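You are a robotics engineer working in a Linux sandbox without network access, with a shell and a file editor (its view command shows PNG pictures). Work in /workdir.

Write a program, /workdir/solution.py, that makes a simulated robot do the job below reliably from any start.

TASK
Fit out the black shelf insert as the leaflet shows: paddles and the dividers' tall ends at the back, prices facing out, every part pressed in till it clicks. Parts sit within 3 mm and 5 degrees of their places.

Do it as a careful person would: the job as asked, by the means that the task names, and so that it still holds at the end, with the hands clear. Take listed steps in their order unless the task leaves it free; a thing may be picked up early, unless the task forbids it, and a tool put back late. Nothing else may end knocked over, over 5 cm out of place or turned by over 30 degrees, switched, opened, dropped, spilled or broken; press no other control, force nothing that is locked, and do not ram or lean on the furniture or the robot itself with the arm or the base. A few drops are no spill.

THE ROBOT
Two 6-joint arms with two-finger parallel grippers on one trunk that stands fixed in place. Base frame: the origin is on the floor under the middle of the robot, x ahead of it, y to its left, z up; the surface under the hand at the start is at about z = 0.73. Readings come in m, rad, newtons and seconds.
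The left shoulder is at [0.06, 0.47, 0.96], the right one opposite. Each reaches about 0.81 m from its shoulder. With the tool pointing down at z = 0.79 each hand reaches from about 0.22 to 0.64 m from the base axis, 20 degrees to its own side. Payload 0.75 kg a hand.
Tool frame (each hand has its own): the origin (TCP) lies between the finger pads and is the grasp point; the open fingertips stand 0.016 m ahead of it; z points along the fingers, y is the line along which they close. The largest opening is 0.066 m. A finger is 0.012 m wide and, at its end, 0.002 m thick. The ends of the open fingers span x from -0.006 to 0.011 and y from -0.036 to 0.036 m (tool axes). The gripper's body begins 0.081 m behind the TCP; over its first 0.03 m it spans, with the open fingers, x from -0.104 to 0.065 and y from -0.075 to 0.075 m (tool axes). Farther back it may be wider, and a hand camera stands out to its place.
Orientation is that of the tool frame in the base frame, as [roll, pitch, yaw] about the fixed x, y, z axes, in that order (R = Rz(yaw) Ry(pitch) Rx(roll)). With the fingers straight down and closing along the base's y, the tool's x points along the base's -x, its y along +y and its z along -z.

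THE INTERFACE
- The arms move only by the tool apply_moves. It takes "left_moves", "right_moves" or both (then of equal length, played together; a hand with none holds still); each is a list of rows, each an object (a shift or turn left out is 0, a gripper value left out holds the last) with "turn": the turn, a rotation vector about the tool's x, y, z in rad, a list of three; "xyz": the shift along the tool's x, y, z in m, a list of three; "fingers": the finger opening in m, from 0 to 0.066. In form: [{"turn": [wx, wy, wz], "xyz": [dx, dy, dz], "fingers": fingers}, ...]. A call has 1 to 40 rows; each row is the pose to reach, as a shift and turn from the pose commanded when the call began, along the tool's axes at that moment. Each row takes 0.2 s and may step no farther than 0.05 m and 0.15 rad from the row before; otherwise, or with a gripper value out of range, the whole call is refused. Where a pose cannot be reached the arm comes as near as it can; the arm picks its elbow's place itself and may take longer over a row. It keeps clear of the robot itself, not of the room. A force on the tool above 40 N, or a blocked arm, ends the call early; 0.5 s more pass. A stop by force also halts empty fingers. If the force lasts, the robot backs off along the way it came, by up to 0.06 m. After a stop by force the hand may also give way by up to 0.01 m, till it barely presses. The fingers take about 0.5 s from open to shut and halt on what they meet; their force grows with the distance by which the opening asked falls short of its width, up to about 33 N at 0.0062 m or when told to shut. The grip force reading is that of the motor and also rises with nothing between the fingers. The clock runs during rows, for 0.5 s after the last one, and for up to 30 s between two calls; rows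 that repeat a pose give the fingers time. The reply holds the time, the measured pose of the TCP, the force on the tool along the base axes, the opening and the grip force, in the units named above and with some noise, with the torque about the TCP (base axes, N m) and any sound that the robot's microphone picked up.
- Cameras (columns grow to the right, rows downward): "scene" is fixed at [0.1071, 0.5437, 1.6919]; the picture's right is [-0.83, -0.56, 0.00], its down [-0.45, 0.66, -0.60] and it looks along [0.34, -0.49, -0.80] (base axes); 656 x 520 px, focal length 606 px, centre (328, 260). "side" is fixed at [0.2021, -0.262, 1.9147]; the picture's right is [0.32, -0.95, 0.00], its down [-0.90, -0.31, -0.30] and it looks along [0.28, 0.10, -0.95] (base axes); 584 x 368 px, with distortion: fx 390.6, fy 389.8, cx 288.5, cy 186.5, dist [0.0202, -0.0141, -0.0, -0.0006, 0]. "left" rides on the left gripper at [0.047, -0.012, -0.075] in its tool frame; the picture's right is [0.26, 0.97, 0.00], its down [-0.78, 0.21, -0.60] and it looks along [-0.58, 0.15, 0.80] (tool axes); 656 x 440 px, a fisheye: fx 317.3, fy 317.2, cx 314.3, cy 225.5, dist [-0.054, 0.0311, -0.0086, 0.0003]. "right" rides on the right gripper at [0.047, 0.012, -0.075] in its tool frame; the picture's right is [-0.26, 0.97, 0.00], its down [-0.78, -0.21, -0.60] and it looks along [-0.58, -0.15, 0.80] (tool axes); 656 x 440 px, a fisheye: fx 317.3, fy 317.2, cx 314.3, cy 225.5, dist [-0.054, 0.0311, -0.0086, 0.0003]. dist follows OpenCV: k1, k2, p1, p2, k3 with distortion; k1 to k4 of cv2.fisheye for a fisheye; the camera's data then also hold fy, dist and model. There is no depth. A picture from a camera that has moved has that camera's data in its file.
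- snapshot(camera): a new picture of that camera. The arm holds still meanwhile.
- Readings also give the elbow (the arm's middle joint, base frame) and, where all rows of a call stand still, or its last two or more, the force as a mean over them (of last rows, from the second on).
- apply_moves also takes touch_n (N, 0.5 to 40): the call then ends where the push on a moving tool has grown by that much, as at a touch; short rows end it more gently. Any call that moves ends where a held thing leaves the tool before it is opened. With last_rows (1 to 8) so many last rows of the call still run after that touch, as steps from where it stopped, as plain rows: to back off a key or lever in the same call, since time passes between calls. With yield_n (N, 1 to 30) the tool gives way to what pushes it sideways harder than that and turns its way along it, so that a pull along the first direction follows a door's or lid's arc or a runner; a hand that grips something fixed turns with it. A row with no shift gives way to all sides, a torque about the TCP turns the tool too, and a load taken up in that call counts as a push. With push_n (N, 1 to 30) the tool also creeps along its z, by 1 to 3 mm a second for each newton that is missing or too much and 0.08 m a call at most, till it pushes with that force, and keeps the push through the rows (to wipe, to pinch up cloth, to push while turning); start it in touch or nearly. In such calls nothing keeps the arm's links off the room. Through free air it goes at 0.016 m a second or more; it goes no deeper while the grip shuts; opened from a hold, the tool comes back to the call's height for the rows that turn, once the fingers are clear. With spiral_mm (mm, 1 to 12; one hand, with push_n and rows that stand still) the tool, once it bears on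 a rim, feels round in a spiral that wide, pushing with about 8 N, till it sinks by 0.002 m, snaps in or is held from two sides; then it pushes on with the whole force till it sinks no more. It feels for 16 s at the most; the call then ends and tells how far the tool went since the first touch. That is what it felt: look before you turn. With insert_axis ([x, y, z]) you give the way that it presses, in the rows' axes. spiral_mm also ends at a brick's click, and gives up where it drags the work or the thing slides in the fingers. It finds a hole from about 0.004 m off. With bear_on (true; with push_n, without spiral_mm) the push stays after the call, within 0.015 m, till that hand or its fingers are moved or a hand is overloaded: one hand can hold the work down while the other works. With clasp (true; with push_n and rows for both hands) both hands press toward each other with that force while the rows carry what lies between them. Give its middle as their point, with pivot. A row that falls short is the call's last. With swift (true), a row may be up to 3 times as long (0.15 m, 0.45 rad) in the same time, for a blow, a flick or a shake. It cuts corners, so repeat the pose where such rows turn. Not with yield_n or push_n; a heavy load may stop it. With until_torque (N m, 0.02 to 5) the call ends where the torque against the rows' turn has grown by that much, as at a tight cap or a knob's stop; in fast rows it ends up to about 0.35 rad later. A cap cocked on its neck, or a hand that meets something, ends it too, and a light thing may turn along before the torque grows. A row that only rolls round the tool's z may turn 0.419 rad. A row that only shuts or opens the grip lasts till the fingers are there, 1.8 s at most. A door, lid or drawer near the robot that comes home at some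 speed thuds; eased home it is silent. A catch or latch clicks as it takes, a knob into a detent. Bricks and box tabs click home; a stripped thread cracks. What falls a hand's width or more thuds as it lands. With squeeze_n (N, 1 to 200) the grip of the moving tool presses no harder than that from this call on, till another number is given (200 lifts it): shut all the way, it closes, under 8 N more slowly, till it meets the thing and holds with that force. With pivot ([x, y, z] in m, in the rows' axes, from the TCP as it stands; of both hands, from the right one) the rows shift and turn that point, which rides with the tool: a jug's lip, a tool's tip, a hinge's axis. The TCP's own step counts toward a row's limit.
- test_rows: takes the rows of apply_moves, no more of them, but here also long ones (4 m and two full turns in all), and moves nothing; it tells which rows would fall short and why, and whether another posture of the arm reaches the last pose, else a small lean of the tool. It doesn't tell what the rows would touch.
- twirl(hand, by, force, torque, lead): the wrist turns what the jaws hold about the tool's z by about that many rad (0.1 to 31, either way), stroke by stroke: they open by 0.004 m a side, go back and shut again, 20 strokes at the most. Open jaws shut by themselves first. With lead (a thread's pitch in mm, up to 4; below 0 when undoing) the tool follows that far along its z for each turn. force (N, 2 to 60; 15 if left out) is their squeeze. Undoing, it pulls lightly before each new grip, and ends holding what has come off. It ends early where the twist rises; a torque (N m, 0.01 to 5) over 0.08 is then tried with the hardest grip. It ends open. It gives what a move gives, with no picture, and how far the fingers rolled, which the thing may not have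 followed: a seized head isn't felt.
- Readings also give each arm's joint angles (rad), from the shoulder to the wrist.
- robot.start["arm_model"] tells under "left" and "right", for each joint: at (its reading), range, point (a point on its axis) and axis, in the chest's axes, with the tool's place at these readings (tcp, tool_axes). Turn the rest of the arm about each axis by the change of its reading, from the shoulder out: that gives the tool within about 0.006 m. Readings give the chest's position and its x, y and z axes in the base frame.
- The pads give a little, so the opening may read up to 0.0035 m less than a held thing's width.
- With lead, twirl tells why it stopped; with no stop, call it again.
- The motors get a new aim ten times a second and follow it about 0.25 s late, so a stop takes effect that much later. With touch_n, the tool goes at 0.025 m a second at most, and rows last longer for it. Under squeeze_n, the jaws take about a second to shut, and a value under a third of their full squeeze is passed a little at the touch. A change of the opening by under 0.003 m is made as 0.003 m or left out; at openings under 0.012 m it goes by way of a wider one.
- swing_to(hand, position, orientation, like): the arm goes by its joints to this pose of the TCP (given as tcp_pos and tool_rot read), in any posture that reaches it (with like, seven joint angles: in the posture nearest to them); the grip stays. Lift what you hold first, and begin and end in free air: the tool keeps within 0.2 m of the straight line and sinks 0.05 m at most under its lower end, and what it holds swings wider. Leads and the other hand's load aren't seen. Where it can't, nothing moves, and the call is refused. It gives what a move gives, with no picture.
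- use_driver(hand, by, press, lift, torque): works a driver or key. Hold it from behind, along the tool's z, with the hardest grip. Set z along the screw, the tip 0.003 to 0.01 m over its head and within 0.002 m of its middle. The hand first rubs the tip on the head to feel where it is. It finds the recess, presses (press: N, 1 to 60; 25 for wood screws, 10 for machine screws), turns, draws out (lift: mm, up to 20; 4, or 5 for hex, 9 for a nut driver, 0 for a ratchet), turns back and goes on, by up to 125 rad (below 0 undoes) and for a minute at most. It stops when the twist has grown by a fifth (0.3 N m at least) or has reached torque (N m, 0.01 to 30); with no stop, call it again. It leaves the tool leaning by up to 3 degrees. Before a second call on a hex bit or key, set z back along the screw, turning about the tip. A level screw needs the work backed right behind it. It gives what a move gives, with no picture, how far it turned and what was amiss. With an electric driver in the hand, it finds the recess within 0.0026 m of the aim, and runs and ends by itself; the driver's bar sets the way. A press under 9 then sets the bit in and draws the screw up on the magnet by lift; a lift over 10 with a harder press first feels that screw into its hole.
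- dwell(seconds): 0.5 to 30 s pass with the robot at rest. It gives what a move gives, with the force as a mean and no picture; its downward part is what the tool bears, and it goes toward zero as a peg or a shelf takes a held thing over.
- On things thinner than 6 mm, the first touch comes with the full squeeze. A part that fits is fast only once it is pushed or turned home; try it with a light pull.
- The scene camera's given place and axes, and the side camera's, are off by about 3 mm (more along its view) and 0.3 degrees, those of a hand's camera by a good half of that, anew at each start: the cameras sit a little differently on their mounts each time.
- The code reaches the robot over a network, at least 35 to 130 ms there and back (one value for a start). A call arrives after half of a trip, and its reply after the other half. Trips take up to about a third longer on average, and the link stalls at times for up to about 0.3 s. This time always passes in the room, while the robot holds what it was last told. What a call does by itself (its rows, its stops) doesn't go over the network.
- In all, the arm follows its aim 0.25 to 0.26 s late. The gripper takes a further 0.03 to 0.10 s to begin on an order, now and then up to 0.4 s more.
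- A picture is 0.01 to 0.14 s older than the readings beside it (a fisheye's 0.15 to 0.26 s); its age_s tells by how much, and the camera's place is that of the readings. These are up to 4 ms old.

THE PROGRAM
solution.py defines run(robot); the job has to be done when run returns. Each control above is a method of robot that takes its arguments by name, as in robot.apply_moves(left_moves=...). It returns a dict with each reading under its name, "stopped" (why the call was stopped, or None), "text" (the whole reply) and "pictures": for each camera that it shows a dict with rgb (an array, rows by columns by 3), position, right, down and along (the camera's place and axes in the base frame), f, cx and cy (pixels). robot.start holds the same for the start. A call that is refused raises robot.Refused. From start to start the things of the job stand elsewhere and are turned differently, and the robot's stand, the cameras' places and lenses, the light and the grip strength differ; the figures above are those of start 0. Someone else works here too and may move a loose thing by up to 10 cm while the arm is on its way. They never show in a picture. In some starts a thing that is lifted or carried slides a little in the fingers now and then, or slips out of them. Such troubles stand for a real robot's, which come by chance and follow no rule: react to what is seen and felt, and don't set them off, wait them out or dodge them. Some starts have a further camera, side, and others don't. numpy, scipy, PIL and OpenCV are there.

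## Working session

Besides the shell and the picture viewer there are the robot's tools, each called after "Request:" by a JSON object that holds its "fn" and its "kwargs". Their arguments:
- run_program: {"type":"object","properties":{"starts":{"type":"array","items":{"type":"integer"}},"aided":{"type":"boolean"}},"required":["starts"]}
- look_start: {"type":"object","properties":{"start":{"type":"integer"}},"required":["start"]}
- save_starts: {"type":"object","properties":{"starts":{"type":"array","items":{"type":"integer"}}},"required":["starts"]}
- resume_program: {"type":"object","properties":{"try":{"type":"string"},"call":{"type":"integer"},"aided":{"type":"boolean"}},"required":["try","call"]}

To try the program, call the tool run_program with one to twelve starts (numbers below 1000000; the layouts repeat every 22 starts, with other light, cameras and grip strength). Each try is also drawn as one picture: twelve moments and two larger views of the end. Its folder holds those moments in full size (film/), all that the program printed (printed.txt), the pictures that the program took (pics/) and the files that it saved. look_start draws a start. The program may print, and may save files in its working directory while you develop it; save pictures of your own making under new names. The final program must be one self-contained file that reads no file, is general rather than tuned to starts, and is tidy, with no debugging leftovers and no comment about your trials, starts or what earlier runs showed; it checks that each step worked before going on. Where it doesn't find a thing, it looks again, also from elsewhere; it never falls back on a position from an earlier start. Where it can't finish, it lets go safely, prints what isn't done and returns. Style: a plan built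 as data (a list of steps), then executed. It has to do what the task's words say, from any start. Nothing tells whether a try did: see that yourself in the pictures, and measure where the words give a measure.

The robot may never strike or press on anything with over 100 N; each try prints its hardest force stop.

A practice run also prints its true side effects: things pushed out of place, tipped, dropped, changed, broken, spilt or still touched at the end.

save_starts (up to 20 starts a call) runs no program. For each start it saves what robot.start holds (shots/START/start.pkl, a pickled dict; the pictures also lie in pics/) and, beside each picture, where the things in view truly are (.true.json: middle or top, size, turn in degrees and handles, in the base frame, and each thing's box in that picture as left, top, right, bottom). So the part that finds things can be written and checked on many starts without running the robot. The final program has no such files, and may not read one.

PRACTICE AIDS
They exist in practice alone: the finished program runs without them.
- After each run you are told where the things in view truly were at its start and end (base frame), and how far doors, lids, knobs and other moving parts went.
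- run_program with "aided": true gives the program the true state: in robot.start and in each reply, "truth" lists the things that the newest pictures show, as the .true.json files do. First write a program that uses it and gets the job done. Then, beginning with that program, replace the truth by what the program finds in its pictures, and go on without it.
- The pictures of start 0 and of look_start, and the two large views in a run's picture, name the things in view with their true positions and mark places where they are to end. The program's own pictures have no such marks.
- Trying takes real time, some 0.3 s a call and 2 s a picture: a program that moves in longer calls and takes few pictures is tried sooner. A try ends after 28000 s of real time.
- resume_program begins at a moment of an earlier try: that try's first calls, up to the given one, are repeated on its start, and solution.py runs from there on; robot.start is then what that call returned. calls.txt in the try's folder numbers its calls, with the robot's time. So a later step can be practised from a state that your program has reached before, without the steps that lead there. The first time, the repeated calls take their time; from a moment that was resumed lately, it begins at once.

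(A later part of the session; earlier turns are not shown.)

```bash
sed -n 1060,1560p /workdir/solution.py | head -c 29900
```

```text
            things = known + found
            wanted = [colour for colour in PAINTS[kind] if colour not in [thing.colour for thing in things]]
            guesses = sweep.beyond(things).tumbled_guesses(kind, wanted, things, random, 16)
            doubtful = [share for share, thing in resting if not any(overlap(thing, other) for other in found)]
            least = max([LEAST_AGREEMENT[kind]] + doubtful) + CLEARLY
            accept(confirm(kind, guesses, views, things, TUMBLED_DOUBT), least)
    accept(resting, LEAST_AGREEMENT[kind])
    return found


def still_there(thing, views, others):
    """Whether the views bear a known thing out, or do not show it; its pose is corrected by them."""
    near = best_views(thing, views, others, 4)
    if not near or agreement(thing, near, others)[1] < 60:
        return True
    align(thing, near, others, level_at(thing), LYING_DOUBT, reaches=(3, 3, 2, 2))
    return agreement(thing, near, others)[0] > LEAST_AGREEMENT[thing.kind]


def racked_tags(rack, views, known):
    """The tags that stand in the rack's slots."""
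    found = []
    for slot in RACK_SLOTS:
        tag = Thing('tag', rack.frame @ shift(np.array([0, slot, RACK_FLOOR]) * MM))
        near = best_views(tag, views, known, 4)
        if near:
            align(tag, near, known, tag.frame, [0.02, 0.05, 0.05, 0.002, 0.002, 0.002], reaches=(4, 3, 2, 2))
            if agreement(tag, near, known)[0] > 0.35 and painted_right(tag, near, known):
                found.append(tag)
    return found


def face_label(tag, views, others):
    """Turns the tag's frame round if its price label shows on the side that is taken for its back."""
    plain = []
    for side in (-1, 1):
        face = np.array([(3.6 * side, y, z) for y in range(-18, 19, 3) for z in range(15, 27, 2)]) * MM
        facing = [view for view in views if unit(moved(inverse(tag.frame), view.frame[:3, 3]))[X] * side > 0.3]
        shares = colour_shares(facing, moved(tag.frame, face), others) if facing else {}
        plain.append(shares[tag.colour] if sum(shares.values()) else 0.6)
    if plain[0] > plain[1]:
        tag.frame = tag.frame @ pose(rot(Z, np.pi))


def find_leaflet(views, insert, table):
    """The leaflet, which stands behind the insert and faces the robot; None if the views do not show it."""
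    leaflet = Thing('leaflet', pose(position=[0.14, 0, table - insert.frame[Z, 3]]))
    leaflet.frame = insert.frame @ leaflet.frame
    near = best_views(leaflet, views, [insert], 4)
    changes = changes_about(leaflet.frame, yaw=(20 * DEG, 4 * DEG), x=(0.06, 0.006), y=(0.2, 0.006))
    leaflet.frame, = search(leaflet, near, [insert], changes, 0.003)
    near = best_views(leaflet, views, [insert], 5)
    changes = changes_about(leaflet.frame, yaw=(5 * DEG, DEG), x=(0.012, 0.002), y=(0.012, 0.002))
    leaflet.frame, = search(leaflet, near, [insert], changes, 0.0012)
    align(leaflet, near, [insert], leaflet.frame, [0.005, 0.02, 0.1, 0.02, 0.02, 0.003])
    return leaflet if agreement(leaflet, near, [insert])[0] > 0.35 else None


def read_tag_order(leaflet, views, others):
    """The tags' colours from the left lane to the right, as the leaflet's view from above has them; None if unclear."""
    redness = []
    for lane in LEAFLET_LANES:
        bar = np.array([(-0.5, lane + y, LEAFLET_TAG_ROW + z) for y in range(-9, 10, 3) for z in np.arange(-3, 3.1)])
        points = moved(leaflet.frame, bar @ rot(Y, LEAFLET_LEAN).T * MM)
        seen = np.vstack([balanced(view, points)[view.shows(points, others)] for view in views])
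        if len(seen) < len(points):
            return None
        red, green, blue = seen[np.ptp(seen, axis=1) >= np.percentile(np.ptp(seen, axis=1), 70)].mean(0)
        redness.append(np.arctan2(red - green, (red + green) / 2 - blue))
    if np.diff(np.sort(redness)).min() < 0.3:
        return None
    return [PAINTS['tag'][rank] for rank in np.argsort(np.argsort(redness)[::-1])]


# ---------------------------------------------------------------- finding room to move and to look

DOWN = np.diag([-1.0, 1.0, -1.0])
WORK_SPACE = np.array([[-1.0, -0.6], [0.92, 0.68]])
STAND = Shape([box((-300, 200), (-620, 620), (0, 840))]
              + [box((-30, 150), (y - 90, y + 90), (800, 1020)) for y in (-470, 470)], step=500)
TRAVEL_MARGIN = 0.012
APPROACH = 0.04
TABLE_EDGES = np.array([[-0.35, -0.59], [0.3, 0.6]])  # as seen from the insert


class Room:
    """All that is known to stand around, and the ways through it."""

    def __init__(self, arms):
        self.arms, self.things = arms, []
        self.insert = None
        self.random = np.random.default_rng(0)

    @property
    def table(self):
        return self.insert.frame[Z, 3] - INSERT_HEIGHT * MM

    def all_of(self, kind):
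        return [thing for thing in self.things if thing.kind == kind]

    def holder(self, part):
        return next((arm for arm in self.arms if arm.held and arm.held.part is part), None)

    def other(self, arm):
        return self.arms[arm is self.arms[0]]

    def around(self, arm, but=(), with_other=True):
        """What the arm has to keep clear of."""
        things = [thing for thing in self.things if thing not in but and not (arm.held and thing is arm.held.part)]
        return things + (self.other(arm).bodies() if with_other else [])

    def gaps(self, points, things, limit=0.05):
        """How far points are from the table, the walls and these things."""
        gaps = np.minimum(points[..., Z] - self.table,
                          np.minimum(points[..., :2] - WORK_SPACE[0], WORK_SPACE[1] - points[..., :2]).min(-1))
        flat = points.reshape(-1, 3)
        low, high = flat.min(0) - limit, flat.max(0) + limit
        for thing in things:
            corners = moved(thing.frame, thing.shape.corners)
            if (corners.min(0) < high).all() and (corners.max(0) > low).all():
                gaps = np.minimum(gaps, thing.distance(points, limit))
        return np.minimum(gaps, limit)

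    def clearance(self, arm, qs, things, gap=None, load=None, limit=0.05):
        """For each posture, the room left around the arm and the points that it carries."""
        qs = np.atleast_2d(qs)
        skin, count = arm.skin(qs, gap), len(HAND_MARGINS)
        hand = skin[:, :count]
        room = (self.gaps(hand, things + [Thing('stand', np.eye(4), STAND)], limit) - HAND_MARGINS).min(1)
        room = np.minimum(room, self.gaps(skin[:, count:], things, limit + 0.012).min(1) - 0.012)
        palm = moved(inverse(arm.base @ links(qs)[1]), hand[:, -len(PALM_SKIN):])
        room = np.where(LINKS[1].distance(palm, 0.01).min(1) < 0.004, -1, room)
        if load is not None:
            load = moved(arm.tool(qs), load)
            over_table = load[..., X].mean(1) - self.insert.frame[X, 3] - TABLE_EDGES[0, X] - 0.04
            room = np.minimum(room, np.minimum(self.gaps(load, things, limit).min(1), over_table))
        return room

    def home(self, arm):
        """The posture in which the arm is out of the way."""
        return arm.solve(pose(DOWN, [0.3, 0.44 * arm.side, 1.0]))

    def waypoints(self, arm, ends):
        """Postures by way of which the arm might get from one end to the other, the ends first."""
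        raised = np.vstack([ends - [0, lift, -fold, 0, 0, 0] for lift, fold in ((0.12, 0), (0.3, 0), (0.35, 0.3))])
        unbent = np.minimum(raised, np.where(np.arange(6) == 4, 1.1, np.inf))  # so that the palm rolls past the forearm
        nodes = [[self.home(arm)], raised, unbent, arm.solve(arm.tool(ends) @ shift(-0.06 * UP))]
        nudges = np.vstack([np.outer([0.03, 0.06, 0.1], UP), self.random.normal(0.04 * UP, 0.02, (12, 3))])
        nodes += [arm.solve(shift(nudge) @ arm.tool(ends)) for nudge in nudges]
        shares = self.random.random((40, 1))
        nodes.append(ends[0] * shares + ends[1] * (1 - shares) + [0, -0.25, 0.15, 0, 0, 0]
                     + self.random.normal(size=(40, 6)) * [0.25, 0.2, 0.3, 0.4, 0.3, 0.6])
        nodes = np.vstack(nodes)
        return np.vstack([ends, nodes[joint_room(nodes) > min(joint_room(ends).min(), 0) - 1e-6]])

    def route(self, arm, goal):
        """A path of postures to the goal that is short and keeps well clear, with a speed for each leg; or None."""
        room = functools.partial(self.clearance, arm, things=self.around(arm), load=arm.load())
        nodes = self.waypoints(arm, np.array([arm.q, goal]))
        need = np.minimum(room(nodes) - 0.002, TRAVEL_MARGIN)
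        keep = (need == TRAVEL_MARGIN) | (np.arange(len(nodes)) < 2)
        nodes, need = nodes[keep], need[keep]
        steps = length((nodes[:, None] - nodes) * [0.6, 0.6, 0.4, 0.15, 0.2, 0.1])
        costs = steps + 0.03 + 3 * bool(arm.held) * np.maximum(arm.tool(nodes)[:, Z, 3] - self.table - 0.12, 0)
        legs = {}
        for attempt in itertools.count():
            total, before = dijkstra(costs, indices=0, return_predecessors=True)
            if np.isinf(total[1]):
                return None
            order = [1]
            while order[0]:
                order.insert(0, before[order[0]])
            order, rise = list(zip(order, order[1:])), 0
            for a, b in order:
                if (a, b) not in legs and np.isfinite(rise):
                    qs = np.linspace(nodes[a], nodes[b], int(steps[a, b] / 0.008) + 3)
                    left = room(qs)
                    legs[a, b] = qs[1:], np.minimum(left[1:], left[:-1])
                    extra = 0.3 * np.exp(-left[1:-1] / 0.004).sum() if left.min() >= min(need[a], need[b]) else np.inf
                    costs[[a, b], [b, a]] += extra
                    rise += extra
            if rise < 0.05 + 0.005 * attempt:
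                qs, left = (np.concatenate(part) for part in zip(*map(legs.get, order)))
                return qs, np.clip(4.5 * minimum_filter1d(left, 5), 0.04, 0.2)

    def way_out(self, arm, gaps):
        """The short straight path that frees the hand best, so that the fingers may then open to these widths.

        None if the hand is free already or would get into a tighter place.
        """
        room = functools.partial(self.clearance, arm, things=self.around(arm), load=arm.load())
        if min(room(arm.q, gap=gap)[0] for gap in gaps) > 0.008:
            return None
        tool = arm.tool()
        along_pads = rot(Y, np.arange(0, 360, 15) * DEG)[..., Z] @ tool[:3, :3].T
        ways = np.vstack([UP, along_pads[along_pads[:, Z] > -0.1], unit(self.random.normal(UP, 0.7, (16, 3)))])
        paths = [arm.line(shift(APPROACH * way) @ tool) for way in ways]
        paths = [path for path in paths if joint_room(path).min() > min(joint_room(arm.q), 0) - 0.03]
        paths.append(np.linspace(arm.q, arm.q - [0, 0.08, 0, 0, 0, 0], 5)[1:])
        rooms = np.array([room(np.linspace(arm.q, path[-1], 13)) for path in paths])
        ends = np.min([room(np.array([path[-1] for path in paths]), gap=gap) for gap in gaps], 0)
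        best = (np.exp(-rooms / 0.003).sum(1) + np.exp(-ends / 0.006)).argmin()
        return paths[best] if rooms[best].min() > min(rooms[best, 0], 0.003) - 0.002 else None

    def vantages(self, arm, points, distance, lens, earlier, hiding, wander):
        """Postures from which the hand's camera shows the points well and adds most to earlier views, best first."""
        count = 6000
        targets = points[self.random.integers(len(points), size=count)]
        if length(points - points.mean(0)).max() < 0.1:
            targets = points.mean(0)
        draw = functools.partial(self.random.uniform, size=count)
        looks = rot(Z, draw(-np.pi, np.pi)) @ rot(Y, np.arccos(draw(-1, -0.55))) @ rot(Z, draw(-np.pi, np.pi))
        eyes = targets - looks[..., Z] * distance * draw(0.8, 1.3)[:, None]
        cameras = pose(looks @ rot(X, -draw(0, 0.45)), eyes)
        qs = arm.solve(cameras @ inverse(arm.camera))
        usable = np.nonzero((joint_room(qs) > 0.05) & (qs[:, 2] > 0.75))[0][:500]
        qs, cameras, eyes = qs[usable], cameras[usable], eyes[usable]
        local = moved(inverse(cameras), points)
        worth = (lens.sight_at(lens.lens(local)) > 1) * np.minimum(distance / length(local), 1.1) ** 1.5
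        for view in earlier:
            rays = points - view.frame[:3, 3]
            novelty = 0.2 + 0.55 * np.minimum(length(unit(points - eyes[:, None]) - unit(rays)), 1)
            worth *= np.where(view.shows(points) & (length(rays) < 1.7 * distance), novelty, 1)
        bonus = np.exp(wander * np.abs(qs - arm.q).sum(1))
        things, found = self.around(arm), []
        raised = [Thing('arm', shift(APPROACH * UP) @ body.frame, body.shape) for body in self.other(arm).bodies()]
        for i in np.argsort(-worth.sum(1) * bonus):
            if self.clearance(arm, qs[i], things + raised, OPEN)[0] > 0.02:
                seen = unhidden(eyes[i], points, [thing for thing in things if thing not in hiding])
                found.append(((worth[i] * seen).sum() * bonus[i], i))
                if len(found) == 14:
                    break
        return [qs[i] for merit, i in sorted(found, reverse=True) if merit > 0]


# ---------------------------------------------------------------- planning grips and regrips

# A pinch closes along an axis of the part. The pads start at one of its points and are drawn back along
# `out` until the fingers clear the part, and also the table if the part lies on the side given as `rest`.
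Pinch = namedtuple('Pinch', 'axis width cost out rest points')
PINCHES = {
    'track': [Pinch(Y, 40, 0.3, (0, 0, 1), 0, [(x, 0, 5) for x in (-55, -40, -25, -10, 10)]),
              Pinch(Y, 38, 0.3, (0, 0, 1), None, [(44.1, 0, 45.5)]),
              Pinch(Z, 6, 0.0, (-1, 0, 0), None, [(-64, 0, 3)])]
    + [pinch for side in (1, -1) for pinch in (
        Pinch(X, 5.2, 0.0, (0, side, 1), None, [(44.1, 12 * side, 50.5)]),
        Pinch(Z, 6, 0.0, (0, side, 0), None, [(x, 10 * side, 3) for x in (-55, -20, 15)]))],
    'divider': [Pinch(Y, 4, 0.0, (-0.5, 0, 1), None, [(-56, 0, 28), (-41, 0, 38), (-24, 0, 47)]),
                Pinch(Y, 4, 0.0, (0, 0, 1), None, [(0, 0, 47), (30, 0, 47)]),
                Pinch(Y, 4, 0.0, (1, 0, 1), None, [(62, 0, 47)])]
    + [Pinch(Z, 4, 0.2, (0, side, 0), None, [(x, 6 * side, 2) for x in (-50, -20, 10, 45)]) for side in (1, -1)],
    'stop': [Pinch(X, 3.5, 0.0, (0, 0, 1), None, [(0, y, 41) for y in (-17, 0, 17)]),
             Pinch(Y, 58, 0.4, (0, 0, 1), None, [(0, 0, 43)])]
    + [pinch for side in (1, -1) for pinch in (
        Pinch(Y, 58, 0.4, (-side, 0, 0), 1.5 - side / 2, [(0, 0, 18), (0, 0, 24)]),
        Pinch(Z, 9, 0.3, (side, 0, 0), None, [(5 * side, y, 4.5) for y in (-8, 8)]))],
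    'tag': [Pinch(X, 7, 0.0, (0, 0, 1), None, [(0, y, 29) for y in (-17, 0, 17)]),
            Pinch(Y, 58, 0.4, (0, 0, 1), None, [(0, 0, 29)])]
    + [pinch for side in (1, -1) for pinch in (
        Pinch(Y, 58, 0.4, (-side, 0, 0), 1.5 - side / 2, [(0, 0, 22)]),
        Pinch(Z, 38, 0.4, (-side, 0, 0), 1.5 - side / 2, [(0, y, 19) for y in (-17, 17)]))],
}
PAD_DOTS = np.array([(x, 0, z) for x in np.arange(-2.8, 10) for z in np.arange(2.5, 16)]) * MM
SHUT_FINGERS = np.vstack([hand_skin(0)[hand_skin(0)[:, Z] > z][::step] for z, step in ((0.008, 1), (-0.03, 3))])
TIP_ROOM = 1.2 * MM
NARROW_SPREAD = 0.006
PUT_COST, PASS_COST = 2.0, 3.0
DRAG_DEPTH = 0.008  # aiming this far below a top makes the soft arm bear on it

Grip = namedtuple('Grip', 'hand width cost')  # hand is the tool's pose in the part's frame
Move = namedtuple('Move', 'action arm grip frame')  # the action is a method of the job; the part is at the frame


def opening(width, spread=0.016):
    return min(width + spread, OPEN)


@functools.lru_cache(None)
def grips(kind):
    """All the grips on a part of this kind that give the pads a fair hold."""
    shape, found = SHAPES[kind], []
    for pinch in PINCHES[kind]:
        out, width = unit(np.array(pinch.out, float)), pinch.width * MM
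        skin = np.vstack([hand_skin(width + 2.2 * TIP_ROOM), hand_skin(opening(width))])
        for point, lean, side in itertools.product(pinch.points, np.arange(-60, 61, 7.5) * DEG, (1, -1)):
            y, z = side * np.eye(3)[pinch.axis], -rot(pinch.axis, lean) @ out
            hand = pose(np.c_[np.cross(y, z), y, z], np.array(point) * MM) @ shift(-PAD)
            for _ in range(12):
                points = moved(hand, skin)
                room = shape.distance(points, 0.003).min()
                if pinch.rest is not None:
                    room = min(room, moved(RESTS[kind][int(pinch.rest)], points)[:, Z].min())
                if room > 0.97 * TIP_ROOM:
                    break
                hand = shift((TIP_ROOM - room) * out) @ hand
            pads = (moved(hand, PAD_DOTS + [0, face * width / 2, 0]) for face in (1, -1))
            area = min((shape.distance(pad, 0.001) < 1e-4).sum() for pad in pads)
            if room > 0.97 * TIP_ROOM and area >= 14:
                lever = length(moved(hand, PAD) - shape.middle)
                found.append(Grip(hand, width, pinch.cost + (8 + 200 * lever) / area))
    return found


def backed_off(tool, distance, in_air=False):
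    """The tool drawn away from a grip along its pads: backward in the air, else upward."""
    across = tool[..., :3, Y]
    return shift(distance * (-tool[..., :3, Z] if in_air else unit(UP - across * across[..., Z:]))) @ tool


def strain(room):
    """A cost that grows as a joint comes near its end."""
    return np.where(room > 0, 1.5 * np.exp(-np.abs(room) / 0.07), np.inf)


def tightness(room):
    """A cost that grows as the room around the hand shrinks."""
    return np.where(room > 0, 0.7 * np.exp(-np.abs(room) / 0.003) + 0.3 * np.exp(-np.abs(room) / 0.015), np.inf)


def shared_costs(costs):
    """From each hold's costs at the stations: for each pair of holds, about the least sum at one station."""
    weights = (np.exp(-20.0 * some.astype(float)) for some in np.array_split(costs, 8, 1))
    with np.errstate(divide='ignore'):
        return np.float32(np.log(sum(some @ some.T for some in weights))) / -20


def pushed(part, fingers, ways, turning):
    """The part's frames, step by step, as it slides before these sets of points that move along these ways."""
    each, spread = np.arange(len(ways)), length(part.shape.high - part.shape.low) / 3.5
    frames = [np.repeat(part.frame[None], len(ways), 0)]
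    for share in np.arange(1, 25) / 24:
        points = fingers + share * ways[:, None]
        gaps = part.shape.distance(moved(inverse(frames[-1]), points), 0.001)
        contacts, steps = points[each, gaps.argmin(1)], ways / 24 * (gaps.min(1) < 0)[:, None]
        levers = (contacts - moved(frames[-1], part.shape.middle)) * [1, 1, 0]
        turns = turning * np.cross(levers, steps)[:, Z] / (spread ** 2 + length(levers) ** 2)
        frames.append(shift(contacts + steps) @ pose(rot(Z, turns)) @ shift(-contacts) @ frames[-1])
    return np.array(frames)


class Planner:
    """Finds the cheapest chain of grips from where a part is to its seat, by way of the table or from hand to hand."""

    def __init__(self, room):
        self.room = room
        self.failures = []  # arms and tool poses at which a move went wrong

    def grudge(self, arm, tool):
        """A cost for coming near to where a move went wrong."""
        spans = [apart(tool, failed) for other, failed in self.failures if other is arm]
        return sum(0.6 * np.exp(-(distance / 0.04) ** 2 - (angle / 0.35) ** 2) for distance, angle in spans)

    @contextlib.contextmanager
    def trying(self, arm, tool):
        """Keeps this pose among the failures unless what is done there ends well."""
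        self.failures.append((arm, tool))
        yield
        self.failures.pop()

    @functools.lru_cache(1)
    def stations(self, kind):
        """Poses of a part on the table and poses in the air between the hands."""
        front = self.room.insert.frame[X, 3] + SHAPES['insert'].low[X]
        spots = [pose(rot(Z, yaw * DEG), [front + x, y, self.room.table]) @ rest for rest in RESTS[kind][:3]
                 for x in (-0.11, -0.06, 0, 0.07) for y in np.arange(-0.42, 0.43, 0.06) for yaw in range(0, 360, 15)]
        middles = self.room.random.uniform([front - 0.1, -0.05, 0.11], [front - 0.06, 0.05, 0.16], (2000, 3))
        meetings = pose(Rotation.random(len(middles), 0).as_matrix(), middles + self.room.table * UP)
        return np.array(spots), meetings @ shift(-SHAPES[kind].middle)

    def sensible(self, grip, tools, in_air=False):
        """Whether the open hand clears the table in these poses, and stands so that it can be drawn back."""
        height = hand_bottom(tools, opening(grip.width)) - self.room.table
        if in_air:
            return (height > 0.05) & (tools[:, Z, Z] < 0.3)
        return (height > 0.0007) & (np.abs(tools[:, Z, Y]) < 0.65)

    def rough_costs(self, arm, grip, frames, in_air):
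        """What the joints' ranges and the table alone make of this grip with the part at these frames."""
        tools, costs = frames @ grip.hand, np.full(len(frames), np.inf)
        fit = self.sensible(grip, tools, in_air)
        ends = tools[fit], backed_off(tools[fit], APPROACH, in_air)
        costs[fit] = strain(np.minimum(*(joint_room(arm.solve(end)) for end in ends)))
        return costs if in_air else costs + 3 * np.maximum(np.abs(tools[:, Z, Y]) - 0.35, 0)

    def cost(self, arm, grip, part, frame, in_air=False, extra=(), spread=0.016, reserve=0.0, slack=0.0):
        """The cost of coming to this grip, or of leaving it, with the part at this frame."""
        frame = shift(slack * UP) @ frame
        cost = self.rough_costs(arm, grip, frame[None], in_air)[0]
        if np.isinf(cost):
            return cost
        tool = frame @ grip.hand
        qs = arm.solve(np.array([backed_off(tool, share * APPROACH, in_air) for share in (0, 0.3, 0.6, 1)]))
        cost += 60 * max(reserve - joint_room(qs[0]), 0) + self.grudge(arm, tool)
        things = [thing for thing in self.room.things if thing is not part] + list(extra)
        room = self.room.clearance(arm, qs, things, opening(grip.width, spread), limit=0.03).min()
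        own = Thing(part.kind, frame).distance(moved(arm.tool(qs), hand_skin(opening(grip.width))), 0.002).min()
        return cost + tightness(room + slack if own > 0.5 * TIP_ROOM or arm.held and arm.held.grip is grip else 0)

    @functools.lru_cache(1)
    def tables(self, kind):
        """For every arm and grip: the rough costs at the stations, and the cost of meeting every other grip."""
        holds = list(itertools.product(self.room.arms, grips(kind)))
        meetings = np.float32([self.meeting_costs(grip, kind) for grip in grips(kind)])
        never = np.full_like(meetings, np.inf)
        return (*(np.array([np.float16(self.rough_costs(arm, grip, frames, in_air)) for arm, grip in holds])
                  for frames, in_air in zip(self.stations(kind), (False, True))),
                np.block([[never, meetings], [meetings, never]]))

    @functools.lru_cache(1)
    def open_hands(self, kind):
        return np.array([moved(grip.hand, hand_skin(opening(grip.width))[::7]) for grip in grips(kind)])

    def meeting_costs(self, grip, kind):
        """For every grip of the other hand, a cost by how near it comes to a hand with this one."""
        hand = Thing('arm', grip.hand, hand_shape(round(opening(grip.width) / MM)))
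        return 3 * tightness(hand.distance(self.open_hands(kind), 0.04).min(1) - 0.01)

    def grounded(self, part):
        """The part's frame, set right on the table if it was measured a little above or below it."""
        height = moved(part.frame, part.shape.corners)[:, Z].min() - self.room.table
        return shift(-height * (height < 0.005) * UP) @ part.frame

    def crowding(self, part, spots):
        """The cost of setting the part down at these spots, by how near other things are."""
        points = moved(spots, part.shape.some_points(25)) * [1, 1, 0] + (self.room.table + 0.006) * UP
        things = [thing for thing in self.room.things if thing is not part]
        room = np.min([thing.distance(points, 0.08).min(1) for thing in things], 0)
        detour = np.abs(spots[:, Y, 3] - part.middle[Y])
        return np.where(room > 0.02, np.exp(-np.abs(room - 0.02) / 0.02), np.inf) + 0.5 * detour

    def way_down(self, arm):
        """A frame for the held part on a free spot, as low as its grip allows; None if there is none."""
        part, grip, _ = arm.held
        spots, middle = self.stations(part.kind)[0], shift(part.shape.middle)
        tilts = from_twist(self.room.random.normal(size=(len(spots), 6)) * np.repeat([0.4, 0], 3))
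        frames = spots @ middle @ tilts @ inverse(middle)
        lowest = np.minimum(moved(frames, part.shape.corners)[..., Z].min(1),
                            hand_bottom(frames @ grip.hand, opening(grip.width)) - 0.006)
        frames = shift(np.outer(self.room.table - lowest, UP)) @ frames
        costs = self.rough_costs(arm, grip, frames, False) + self.crowding(part, frames)
        costs += 50 * moved(frames, part.shape.middle)[:, Z]
        best = frames[np.argsort(costs)[:60]]
        return next((frame for frame in best if np.isfinite(self.cost(arm, grip, part, frame))), None)

    def strokes(self, arm, part, on_top):
        """Random tool poses, with the shut fingertips beside the part or on it, and level shifts within reach."""
        random, count = self.room.random, 30000
        x, y, _ = part.middle - arm.base[:3, 3]
        outward, least = np.arctan2(y, x), 1.4 * (np.hypot(x, y) > 0.6)
        headings = outward + random.uniform(least, 2 * np.pi - least, count)
        ways = rot(Z, headings)[..., X] * random.uniform(0.03, 0.08, (count, 1))
        tips = random.choice(moved(part.frame, part.shape.points), count)
        if on_top:
            eye = part.middle + UP
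            rays = unit(tips + (part.middle - tips) * random.uniform(0.2, 1, (count, 1)) - eye)
            tips = eye + rays * part.cast(eye, rays)[0][:, None]
        else:
            tips -= 0.012 * UP + unit(ways) * random.uniform(0.008, 0.03, (count, 1))
        turns = (rot(Z, random.normal(outward, 0.5, count)) @ rot(Y, -random.uniform(0, 1.1, count)) @ DOWN
                 @ rot(Z, random.uniform(-np.pi, np.pi, count)))
        tools = pose(turns, tips) @ shift(-FINGERTIP)
        tools[:, Z, 3] += np.maximum((tips[:, Z] if on_top else self.room.table) - hand_bottom(tools, 0), 0)
        ends = [shift(way + height * UP) @ tools for way in (0 * ways, ways) for height in (-DRAG_DEPTH * on_top, 0.04)]
        usable = np.nonzero(np.min([joint_room(arm.solve(end)) for end in ends], 0) > 0.005)[0][:2000]
        clear = [part.distance(moved(tools[usable], SHUT_FINGERS) + height * UP, 0.005).min(1) > 0.003
                 for height in (0.004 * on_top, 0.01, 0.02)]
        usable = usable[np.all(clear, 0)][:500]
        return tools[usable], ways[usable]

    def awkwardness(self, part, frames):
        """A cost for the part at these frames, by how hard it is to take and how far the wrist has to reach for it."""
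        cost, reach = 2.5, 1.0
        for arm, grip in itertools.product(self.room.arms, grips(part.kind)):
            tools = frames @ grip.hand
            wrists = moved(tools, -HAND_LENGTH * UP) - arm.base[:3, 3]
            cost = np.minimum(cost, self.rough_costs(arm, grip, frames, False) + grip.cost)
            reach = np.minimum(reach, np.where(self.sensible(grip, tools), length(wrists), 1.0))
        return cost + 30 * np.maximum(reach - 0.5, 0)

    def pushes(self, part, on_top):
        """Strokes that should bring the part to a better place, best first: arm, tool pose, shift and part's end."""
        room, options = self.room, []
        others = [thing for thing in room.things if thing is not part]
        part = Thing(part.kind, self.grounded(part))
        low, high = room.insert.frame[:2, 3] + TABLE_EDGES
        for arm in room.arms:
            tools, ways = self.strokes(arm, part, on_top)
            if not len(tools):
                continue
            fingers = moved(tools, SHUT_FINGERS) + (-0.002 if on_top else 0.002) * UP
            error = 0.005 * np.cross(unit(ways), UP)[:, None]
            slides = np.array([pushed(part, fingers + side * error, ways, not on_top)[::6] for side in (-1, 1)])
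            points = moved(slides, part.shape.some_points(40)) + 0.004 * UP
            inside = np.minimum(points[..., :2] - low, high - points[..., :2]).min((-1, -2)) - 0.02
            gaps = np.min([inside] + [thing.distance(points, 0.08).min(-1) for thing in others], (0, 1))
            costs = np.max([self.awkwardness(part, slide[-1]) for slide in slides], 0) + 1.5 * np.exp(-gaps[-1] / 0.03)
            costs += self.grudge(arm, tools) + 0.3 * strain(joint_room(arm.solve(tools)))
            free = gaps.min(0) > np.minimum(gaps[0], 0.008) - 0.002
            options += [(costs[i], arm, tools[i], ways[i], slides[0, -1, i]) for i in np.nonzero(free)[0]]
        for _, arm, tool, way, end in sorted(options, key=lambda option: option[0]):
            path = [0.03 * UP] + [share * way + 0.004 * UP for share in np.linspace(0, 1, 6)]
```

```bash
sed -n 1560,1960p /workdir/solution.py | head -c 29900
```

```text
            path = [0.03 * UP] + [share * way + 0.004 * UP for share in np.linspace(0, 1, 6)]
            if room.clearance(arm, arm.solve(shift(path) @ tool), others, 0.0).min() > 0.003:
                yield arm, shift(-DRAG_DEPTH * on_top * UP) @ tool, way, end

    def plan(self, part, seats):
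        """The cost and the moves that bring the part to one of these frames; no moves if there is no way."""
        holds = list(itertools.product(self.room.arms, grips(part.kind)))
        holder = self.room.holder(part)
        if holder:
            holds.append((holder, holder.held.grip))
            first = np.r_[np.full(len(holds) - 1, np.inf), 0]
        else:
            frame = self.grounded(part)
            first = np.array([self.cost(arm, grip, part, frame) + grip.cost for arm, grip in holds])
        last = np.array([[self.cost(arm, grip, part, seat, spread=NARROW_SPREAD, reserve=0.05) for seat in seats]
                         for arm, grip in holds])
        if np.isinf(first.min() + last.min()):
            return np.inf, []
        if (first + last.min(1)).min() < first.min() + last.min() + PUT_COST:
            chain, moves = [np.argmin(first + last.min(1))], []
            cost = (first + last.min(1)).min()
        else:
            cost, chain, moves = self.regrips(part, holds, first, last.min(1))
            if not chain:
                return np.inf, []
        take = [] if holder else [Move('take', *holds[chain[0]], part.frame)]
        return cost, take + moves + [Move('fit', *holds[chain[-1]], seats[last[chain[-1]].argmin()])]

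    def regrips(self, part, holds, first, last):
        """Searches the chains of holds by their rough costs, and checks the best one's links until one stands."""
        spots, meetings = self.stations(part.kind)
        on_table, in_air, pairs = self.tables(part.kind)
        if len(holds) > len(pairs):
            arm, grip = holds[-1]
            on_table = np.vstack([on_table, np.float16(self.rough_costs(arm, grip, spots, False))])
            in_air = np.vstack([in_air, np.float16(self.rough_costs(arm, grip, meetings, True))])
            pairs = np.pad(pairs, (0, 1), constant_values=np.inf)
            same_arm = [other is arm for other, _ in holds[:-1]]
            pairs[-1, :-1] = np.where(same_arm, np.inf, np.tile(self.meeting_costs(grip, part.kind), 2))
        on_table = on_table + np.float16(self.crowding(part, spots) / 2)
        links = np.stack([shared_costs(on_table) + PUT_COST, shared_costs(in_air) + PASS_COST + pairs], -1)
        links += np.float32([grip.cost for _, grip in holds])[:, None]
        checked = {}
        for _ in range(150):
            cheapest, totals, befores = np.minimum(links[..., 0], links[..., 1]), [np.float32(first)], []
            for _ in range(3):
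                sums = totals[-1][:, None] + cheapest
                befores.append(sums.argmin(0))
                totals.append(sums.min(0))
            totals = np.array(totals) + last
            if np.isinf(totals.min()):
                break
            depth, end = np.unravel_index(totals.argmin(), totals.shape)
            chain = [end]
            for before in befores[:depth][::-1]:
                chain.insert(0, before[chain[0]])
            keys = [(a, b, links[a, b].argmin()) for a, b in zip(chain, chain[1:])]
            extra = 0
            for a, b, airborne in set(keys) - set(checked):
                frames, costs = (meetings, in_air) if airborne else (spots, on_table)
                rough = np.float32(costs[a]) + costs[b]
                rise, checked[a, b, airborne] = self.check_link(part, holds[a], holds[b], frames, rough, airborne)
                links[a, b, airborne] += rise
                extra += rise
            if extra < 0.7:
                return totals.min() + extra, chain, [move for key in keys for move in checked[key]]
        return np.inf, [], []

    def check_link(self, part, giver, taker, frames, rough, in_air):
        """How much dearer than thought the best station is for this change of grip, and its moves."""
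        best, frame = np.inf, None
        for i in np.argsort(rough)[:10]:
            if rough[i] < best - 0.2:
                cost = rough[i]
                for (arm, grip), (other, other_grip) in ((giver, taker), (taker, giver)):
                    if np.isfinite(cost):
                        bodies = other.bodies(other.solve(frames[i] @ other_grip.hand))[:2] if in_air else []
                        cost += (self.cost(arm, grip, part, frames[i], in_air, bodies)
                                 - self.rough_costs(arm, grip, frames[i:i + 1], in_air)[0])
                if cost < best:
                    best, frame = cost, frames[i]
        moves = [Move('hold_out' if in_air else 'put', *giver, frame),
                 Move('take_over' if in_air else 'take', *taker, frame)]
        return max(best - rough.min() - 1.0, 0), moves


# ---------------------------------------------------------------- looking around

TABLE_GUESS = 0.73
ARM_DOUBT = np.repeat([0.02, 0.06, 0.003, 0.003, 0.004, 0.002], 3)  # of the joints, the camera and the shoulder
STOCK = {'rack': 1, 'tag': 3, 'track': 3, 'divider': 4, 'stop': 3}


def level_grid(xs, ys, height):
    return box(xs, ys, [height]).reshape(len(xs), len(ys), 3)


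class Eyes:
    """Moves the hands about and takes pictures; calibrates the arms and finds the things."""

    def __init__(self, robot):
        self.robot = robot
        self.arms = [Arm(robot, name) for name in ('left', 'right')]
        self.room = Room(self.arms)
        self.fixed_cameras = [name for name in ('scene', 'side') if name in robot.start['pictures']]
        self.lenses = {}  # a view from each hand, for what its camera can show
        self.first_views = []  # the pictures taken before anything is touched

    def snap(self, arm, doubt=CAMERA_DOUBT):
        picture = self.robot.snapshot(camera=arm.name)['pictures'][arm.name]
        if arm.camera is None:
            arm.camera = arm.given_camera = inverse(arm.read_tool) @ picture_frame(picture)
        arm.reading = posture(inverse(arm.shoulder) @ picture_frame(picture) @ inverse(arm.given_camera))
        return View(picture, arm.tool() @ arm.camera, doubt, self.arms, arm)

    def snap_fixed(self):
        pictures = [self.robot.snapshot(camera=name)['pictures'][name] for name in self.fixed_cameras]
        return [View(picture, picture_frame(picture), FIXED_CAMERA_DOUBT, self.arms) for picture in pictures]

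    def step_clear(self, arm, fingers=None):
        """Draws the hand out of a tight place, so that the fingers can go to this opening; tells whether it moved."""
        path = self.room.way_out(arm, [arm.gap] if fingers is None else np.linspace(arm.gap, fingers, 4))
        if path is not None:
            arm.go(path, 0.04, free=False)
        return path is not None

    def travel(self, arm, goal, fingers=None):
        """Brings the arm to this posture with the fingers at this opening; tells whether there was a way."""
        if arm.astray:
            arm.swing(arm.q)
        if self.step_clear(arm, fingers):
            self.step_clear(arm, fingers)
        if fingers is not None and abs(fingers - arm.gap) > 0.0015:
            arm.grip(fingers)
        way = self.room.route(arm, goal)
        if way is not None:
            arm.go(*way)
        return way is not None

    def park(self, arm):
        if length(arm.q - self.room.home(arm)) > 0.1 and not self.travel(arm, self.room.home(arm)):
            raise Setback(f'the {arm.name} arm has no way back')

    def visit(self, arm, points, distance, earlier=(), wander=-0.06):
        """Brings the arm's camera to where it shows these points; tells whether there was such a place."""
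        hiding = [thing for thing in self.room.things if thing.kind == 'unseen' or thing.distance(points).min() < MM]
        for factor in (1, 1.3, 1.8):
            qs = self.room.vantages(arm, points, factor * distance, self.lenses[arm], earlier, hiding, wander)
            if any(self.travel(arm, q, OPEN) for q in qs[:3]):
                return True
        return False

    def find_insert(self):
        """Finds the insert roughly, as a dark rectangle on a light ground."""
        for arm in self.arms:
            arm.swing(self.room.home(arm))
        for arm in self.arms:
            arm.grip(OPEN)
            self.lenses[arm] = self.snap(arm, UNCALIBRATED_DOUBT)
        size = SHAPES['insert'].high - SHAPES['insert'].low
        cell, height = 0.004, TABLE_GUESS + INSERT_HEIGHT * MM
        ground = level_grid(np.arange(0.25, 0.9, cell), np.arange(-0.55, 0.55, cell), height)
        patch = level_grid(np.arange(-50, 51) * cell, np.arange(-50, 51) * cell, 0)
        for look in (self.snap_fixed, self.sweep_hands):
            total, weight = 0, 0
            for view in look():
                shown = view.shows(ground.reshape(-1, 3)).reshape(ground.shape[:2])
                light = sample(view.image, view.project(ground)).max(2)
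                if shown.sum() > 100:
                    dark = np.clip(6 * (0.75 - light / np.percentile(light[shown], 80)), -1, 1)
                    total, weight = total + dark * shown, weight + shown
            dark, best = np.float32(total / np.maximum(weight, 1)), (1.0, None)
            for yaw in np.arange(-44, 45, 2) * DEG:
                beyond = (np.abs(patch @ rot(Z, yaw)) - size / 2)[..., :2].max(2)
                inner, rim = beyond < 0, (beyond > 0) & (beyond < 0.035)
                scores = cv2.filter2D(dark, -1, inner / inner.sum() - rim / rim.sum(), borderType=cv2.BORDER_CONSTANT)
                middle = ground[np.unravel_index(scores.argmax(), scores.shape)]
                if scores.max() > best[0]:
                    best = scores.max(), pose(rot(Z, yaw), middle) @ shift(-SHAPES['insert'].middle * [1, 1, 0])
            if best[1] is not None:
                self.room.insert = Thing('insert', best[1])
                self.room.things = [self.room.insert]
                return
        raise Setback('the insert is not to be seen')

    def sweep_hands(self):
        """Pictures of the table from high up, for as long as nothing on it is known."""
        views = []
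        for arm in self.arms:
            for y, yaw in ((0.3, 0.0), (0.15, 0.6), (0.15, -0.6)):
                arm.slide(pose(rot(Z, yaw) @ DOWN, [0.36, y * arm.side, 1.05]), 0.15)
                views.append(self.snap(arm, UNCALIBRATED_DOUBT))
            arm.go([self.room.home(arm)], 0.15)
        return views

    def unseen_things(self, centre=None, radius=1.0):
        """Stand-ins for loose parts that may lie around there, and for the leaflet until it has been found."""
        room = self.room
        layer = Shape([box((-radius / MM, radius / MM), (-radius / MM, radius / MM), (0, 62))], step=500)
        centre = room.insert.middle if centre is None else centre
        unseen = [Thing('unseen', shift(np.r_[centre[:2], room.table]), layer)]
        if not room.all_of('leaflet'):
            behind = Shape([prism(Y, (-380, 380), [(70, 0), (400, 0), (400, 290), (215, 290)])], step=500)
            unseen.append(Thing('unseen', room.insert.frame, behind))
        return unseen

    @contextlib.contextmanager
    def wary(self, centre=None, radius=1.0):
        """For a while, the arms keep clear of the things that may lie unseen."""
        things = self.room.things
        self.room.things = things + self.unseen_things(centre, radius)
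        try:
            yield
        finally:
            self.room.things = things

    def calibrate(self):
        """Finds each arm's joint offsets, and its camera's and shoulder's true place, from views of the insert."""
        self.find_insert()
        room, insert = self.room, self.room.insert
        room.things = [insert] + self.unseen_things()
        points = moved(insert.frame, insert.shape.points[::25])
        shots = []
        for arm in self.arms:
            for _ in range(14):
                own = [view for owner, _, view, _ in shots if owner is arm]
                if len(own) == 8:
                    break
                if self.visit(arm, points, 0.19, own[-2:], wander=0.12):
                    view = self.snap(arm, UNCALIBRATED_DOUBT)
                    if match_insert(view, insert, 44 if len(own) < 3 else 20):
                        shots.append((arm, arm.reading, view, inverse(insert.frame) @ view.frame))
                        self.fit_arms(shots)
            self.park(arm)
        misses = self.fit_arms(shots) if shots else []
        shots = [shot for shot, miss in zip(shots, misses) if miss < 2.5]
        if any(sum(shot[0] is arm for shot in shots) < 5 for arm in self.arms):
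            raise Setback('the views of the insert do not agree')
        self.fit_arms(shots)
        room.things = [insert, Thing('brackets', insert.frame)]
        for _, _, view, camera in shots:
            view.frame = insert.frame @ camera
        self.first_views = [view for _, _, view, _ in shots]

    def survey(self, arm, points, distance, most):
        """Pictures from this arm until nearly all the points are shown three times."""
        views = []
        for _ in range(most):
            shown = sum((view.shows(points) & (length(points - view.frame[:3, 3]) < 1.7 * distance) for view in views),
                        np.zeros(len(points)))
            if (shown >= 3).mean() > 0.95 or not self.visit(arm, points, distance, views):
                break
            views.append(self.snap(arm))
        self.park(arm)
        return views

    def look_over(self, centre, radius):
        """Pictures of the table around this point, from both hands and the fixed cameras."""
        room, insert = self.room, self.room.insert
        step = min(0.03, radius / 6)
        ground = box(np.arange(-0.3, 0.23, step), np.arange(-0.55, 0.56, step), [0])
        wanted = (ground[:, X] < -0.11) | (np.abs(ground[:, Y]) > 0.12) if radius > 0.5 else ground[:, X] < 1
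        ground = moved(insert.frame, ground[wanted])
        ground = ground[length((ground - centre)[:, :2]) < radius]
        views = []
        for arm in self.arms:
            self.park(arm)
        with self.wary(centre, radius):
            for arm in self.arms:
                own = ground[arm.side * (ground[:, Y] - insert.frame[Y, 3]) > -0.04]
                if len(own) > 0.2 * len(ground):
                    views += self.survey(arm, own, 0.24, 13 if radius > 0.5 else 6)
        views += self.snap_fixed()
        for view in views[-len(self.fixed_cameras):]:
            pin(view, insert, room.things)
        return views

    def note_leaflet(self, views):
        if not self.room.all_of('leaflet'):
            self.room.things += filter(None, [find_leaflet(views, self.room.insert, self.room.table)])

    def missing(self):
        """How many loose things have not been found."""
        return sum(count - len(self.room.all_of(kind)) for kind, count in STOCK.items())

    def take_stock(self, centre=None, radius=1.0, earlier=()):
        """Finds the loose things anew, around this point or on the whole table."""
        room = self.room
        centre = room.insert.middle if centre is None else centre

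        def in_doubt(thing):
            free = thing.kind in STOCK and not (thing.seated or room.holder(thing))
            return free and length((thing.middle - centre)[:2]) < radius

        views = self.look_over(centre, radius)
        self.note_leaflet(views + list(earlier))
        doubted = list(filter(in_doubt, room.things))
        room.things = [thing for thing in room.things if thing not in doubted or still_there(thing, views, room.things)]
        edges = room.insert.frame[:2, 3] + TABLE_EDGES
        low, high = (np.clip(centre[:2] + way * (radius + 0.03), *edges) for way in (-1, 1))
        sweep = Sweep(views, low, high, room.table)
        self.find_missing(sweep, views, earlier)
        if self.missing() and doubted:  # a thing that was mistaken for another may hide that one
            things, missing = room.things, self.missing()
            room.things = [thing for thing in things if not in_doubt(thing)]
            self.find_missing(sweep, views, earlier)
            room.things = room.things if self.missing() < missing else things
        for tag in filter(in_doubt, room.all_of('tag')):
            face_label(tag, views, room.things)
        return views

    def find_missing(self, sweep, views, earlier):
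        """Adds the things that the views show and that are not known yet."""
        room = self.room

        def known():
            return [thing for thing in room.things if thing.kind != 'brackets']

        for kind, count in STOCK.items():
            for rack in room.all_of('rack') * (kind == 'tag'):
                room.things += [tag for tag in racked_tags(rack, views, known())
                                if tag.colour not in [other.colour for other in room.things]]
            lacking = count - len(room.all_of(kind))
            if lacking > 0:
                room.things += detect(kind, lacking, sweep, views + list(earlier), known(), room.random)

    def fit_arms(self, shots):
        """Makes the arms' models agree with the cameras' poses seen from the insert; returns each shot's miss."""
        insert, start = self.room.insert, self.room.insert.frame
        doubts = np.r_[ARM_DOUBT, ARM_DOUBT, [0.05] * 4]
        spreads = [np.linalg.inv(view.certainty) + np.diag((0.6 * CAMERA_DOUBT) ** 2) for _, _, view, _ in shots]
        whiten = [np.linalg.cholesky(np.linalg.inv(spread)).T for spread in spreads]

        def apply(values):
            values = values * doubts
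            for arm, own in zip(self.arms, values[:36].reshape(2, 18)):
                arm.offset = own[:6]
                arm.camera = arm.given_camera @ from_twist(own[6:12])
                arm.base = arm.shoulder @ from_twist(own[12:])
            insert.frame = shift(values[36:39]) @ start @ pose(rot(Z, values[39]))
            cameras = np.array([arm.tool(reading + arm.offset) @ arm.camera for arm, reading, _, _ in shots])
            twists = to_twist(inverse(insert.frame @ np.array([shot[3] for shot in shots])) @ cameras)
            return (np.array(whiten) @ twists[..., None])[..., 0]

        fit = least_squares(lambda values: np.r_[apply(values).ravel(), values], np.zeros(len(doubts)),
                            loss='soft_l1', f_scale=2)
        return np.sqrt((apply(fit.x) ** 2).mean(1))


def match_insert(view, insert, reach):
    """Finds the view's pose from the insert, which may show this many pixels from where it is expected."""
    edges = view.edges(insert, most=300)
    if len(edges.points) < 100:
        return False
    image = cv2.GaussianBlur(view.image.mean(2), (0, 0), 1.5)
    slopes = np.dstack([cv2.Sobel(image, cv2.CV_32F, *order) / 8 for order in ((1, 0), (0, 1))])
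    slopes *= (view.sight == FREE_SIGHT)[..., None]
    steps = np.arange(-reach, reach + 1, 2)
    shifts = np.stack(np.meshgrid(steps, steps), -1).reshape(-1, 1, 2)
    middle, best = edges.pixels.mean(0), (-np.inf, None)
    for turn, scale in itertools.product(np.linspace(-0.08, 0.08, 5) * reach / 44, (0.96, 1, 1.04)):
        pixels = (edges.pixels - middle) @ rot(Z, turn)[:2, :2] * scale + middle + shifts
        rises = (sample(slopes, pixels, cv2.INTER_NEAREST) * edges.normals).sum(2) * np.sign(edges.contrast)
        scores = np.tanh(rises / 4).sum(1)
        if scores.max() > best[0]:
            best = scores.max(), pixels[scores.argmax()]
    local = moved(inverse(view.frame) @ insert.frame, edges.points)

    def misses(twist):
        return np.r_[(view.lens(moved(from_twist(twist), local)) - best[1]).ravel(), 100 * twist[:3], 1000 * twist[3:]]

    view.frame = view.frame @ inverse(from_twist(least_squares(misses, np.zeros(6)).x))
    pin(view, insert, [], reaches=(6, 6, 4, 3, 3, 2, 2))
    return agreement(insert, [view], [])[0] > 0.5


# ---------------------------------------------------------------- taking, setting down and handing over

RESTING_DOUBT = [0.02, 0.02, 0.1, 0.006, 0.006, 0.0013]
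HELD_DOUBT = [0.02, 0.06, 0.02, 0.003, 0.0012, 0.003]


def outline(thing):
    return moved(thing.frame, thing.shape.some_points(50))


def fit_in_views(part, views, others, frame, doubt, changes):
    """Fits the part from where it is thought to be and from the best of these changes; returns each view's agreement.

    The pose is given as the last view has it.
    """
    start, cameras, results = part.frame, [view.frame for view in views], []
    for guess in [start] + search(part, views, others, changes, 0.001, 3):
        part.frame = guess
        fitted = align(part, views, others, frame, doubt, start)
        for view, (camera, _) in zip(views, fitted):
            view.frame = camera
        shares, counts = np.array([agreement(part, [view], others) for view in views]).T
        surprise = length(to_twist(inverse(frame) @ part.frame @ inverse(start) @ frame) / doubt)
        merit = np.average(shares, weights=counts + 1) - min(surprise, 3) * 3 / (counts.sum() + 30)
        seen = cameras[-1] @ inverse(views[-1].frame) @ part.frame
```

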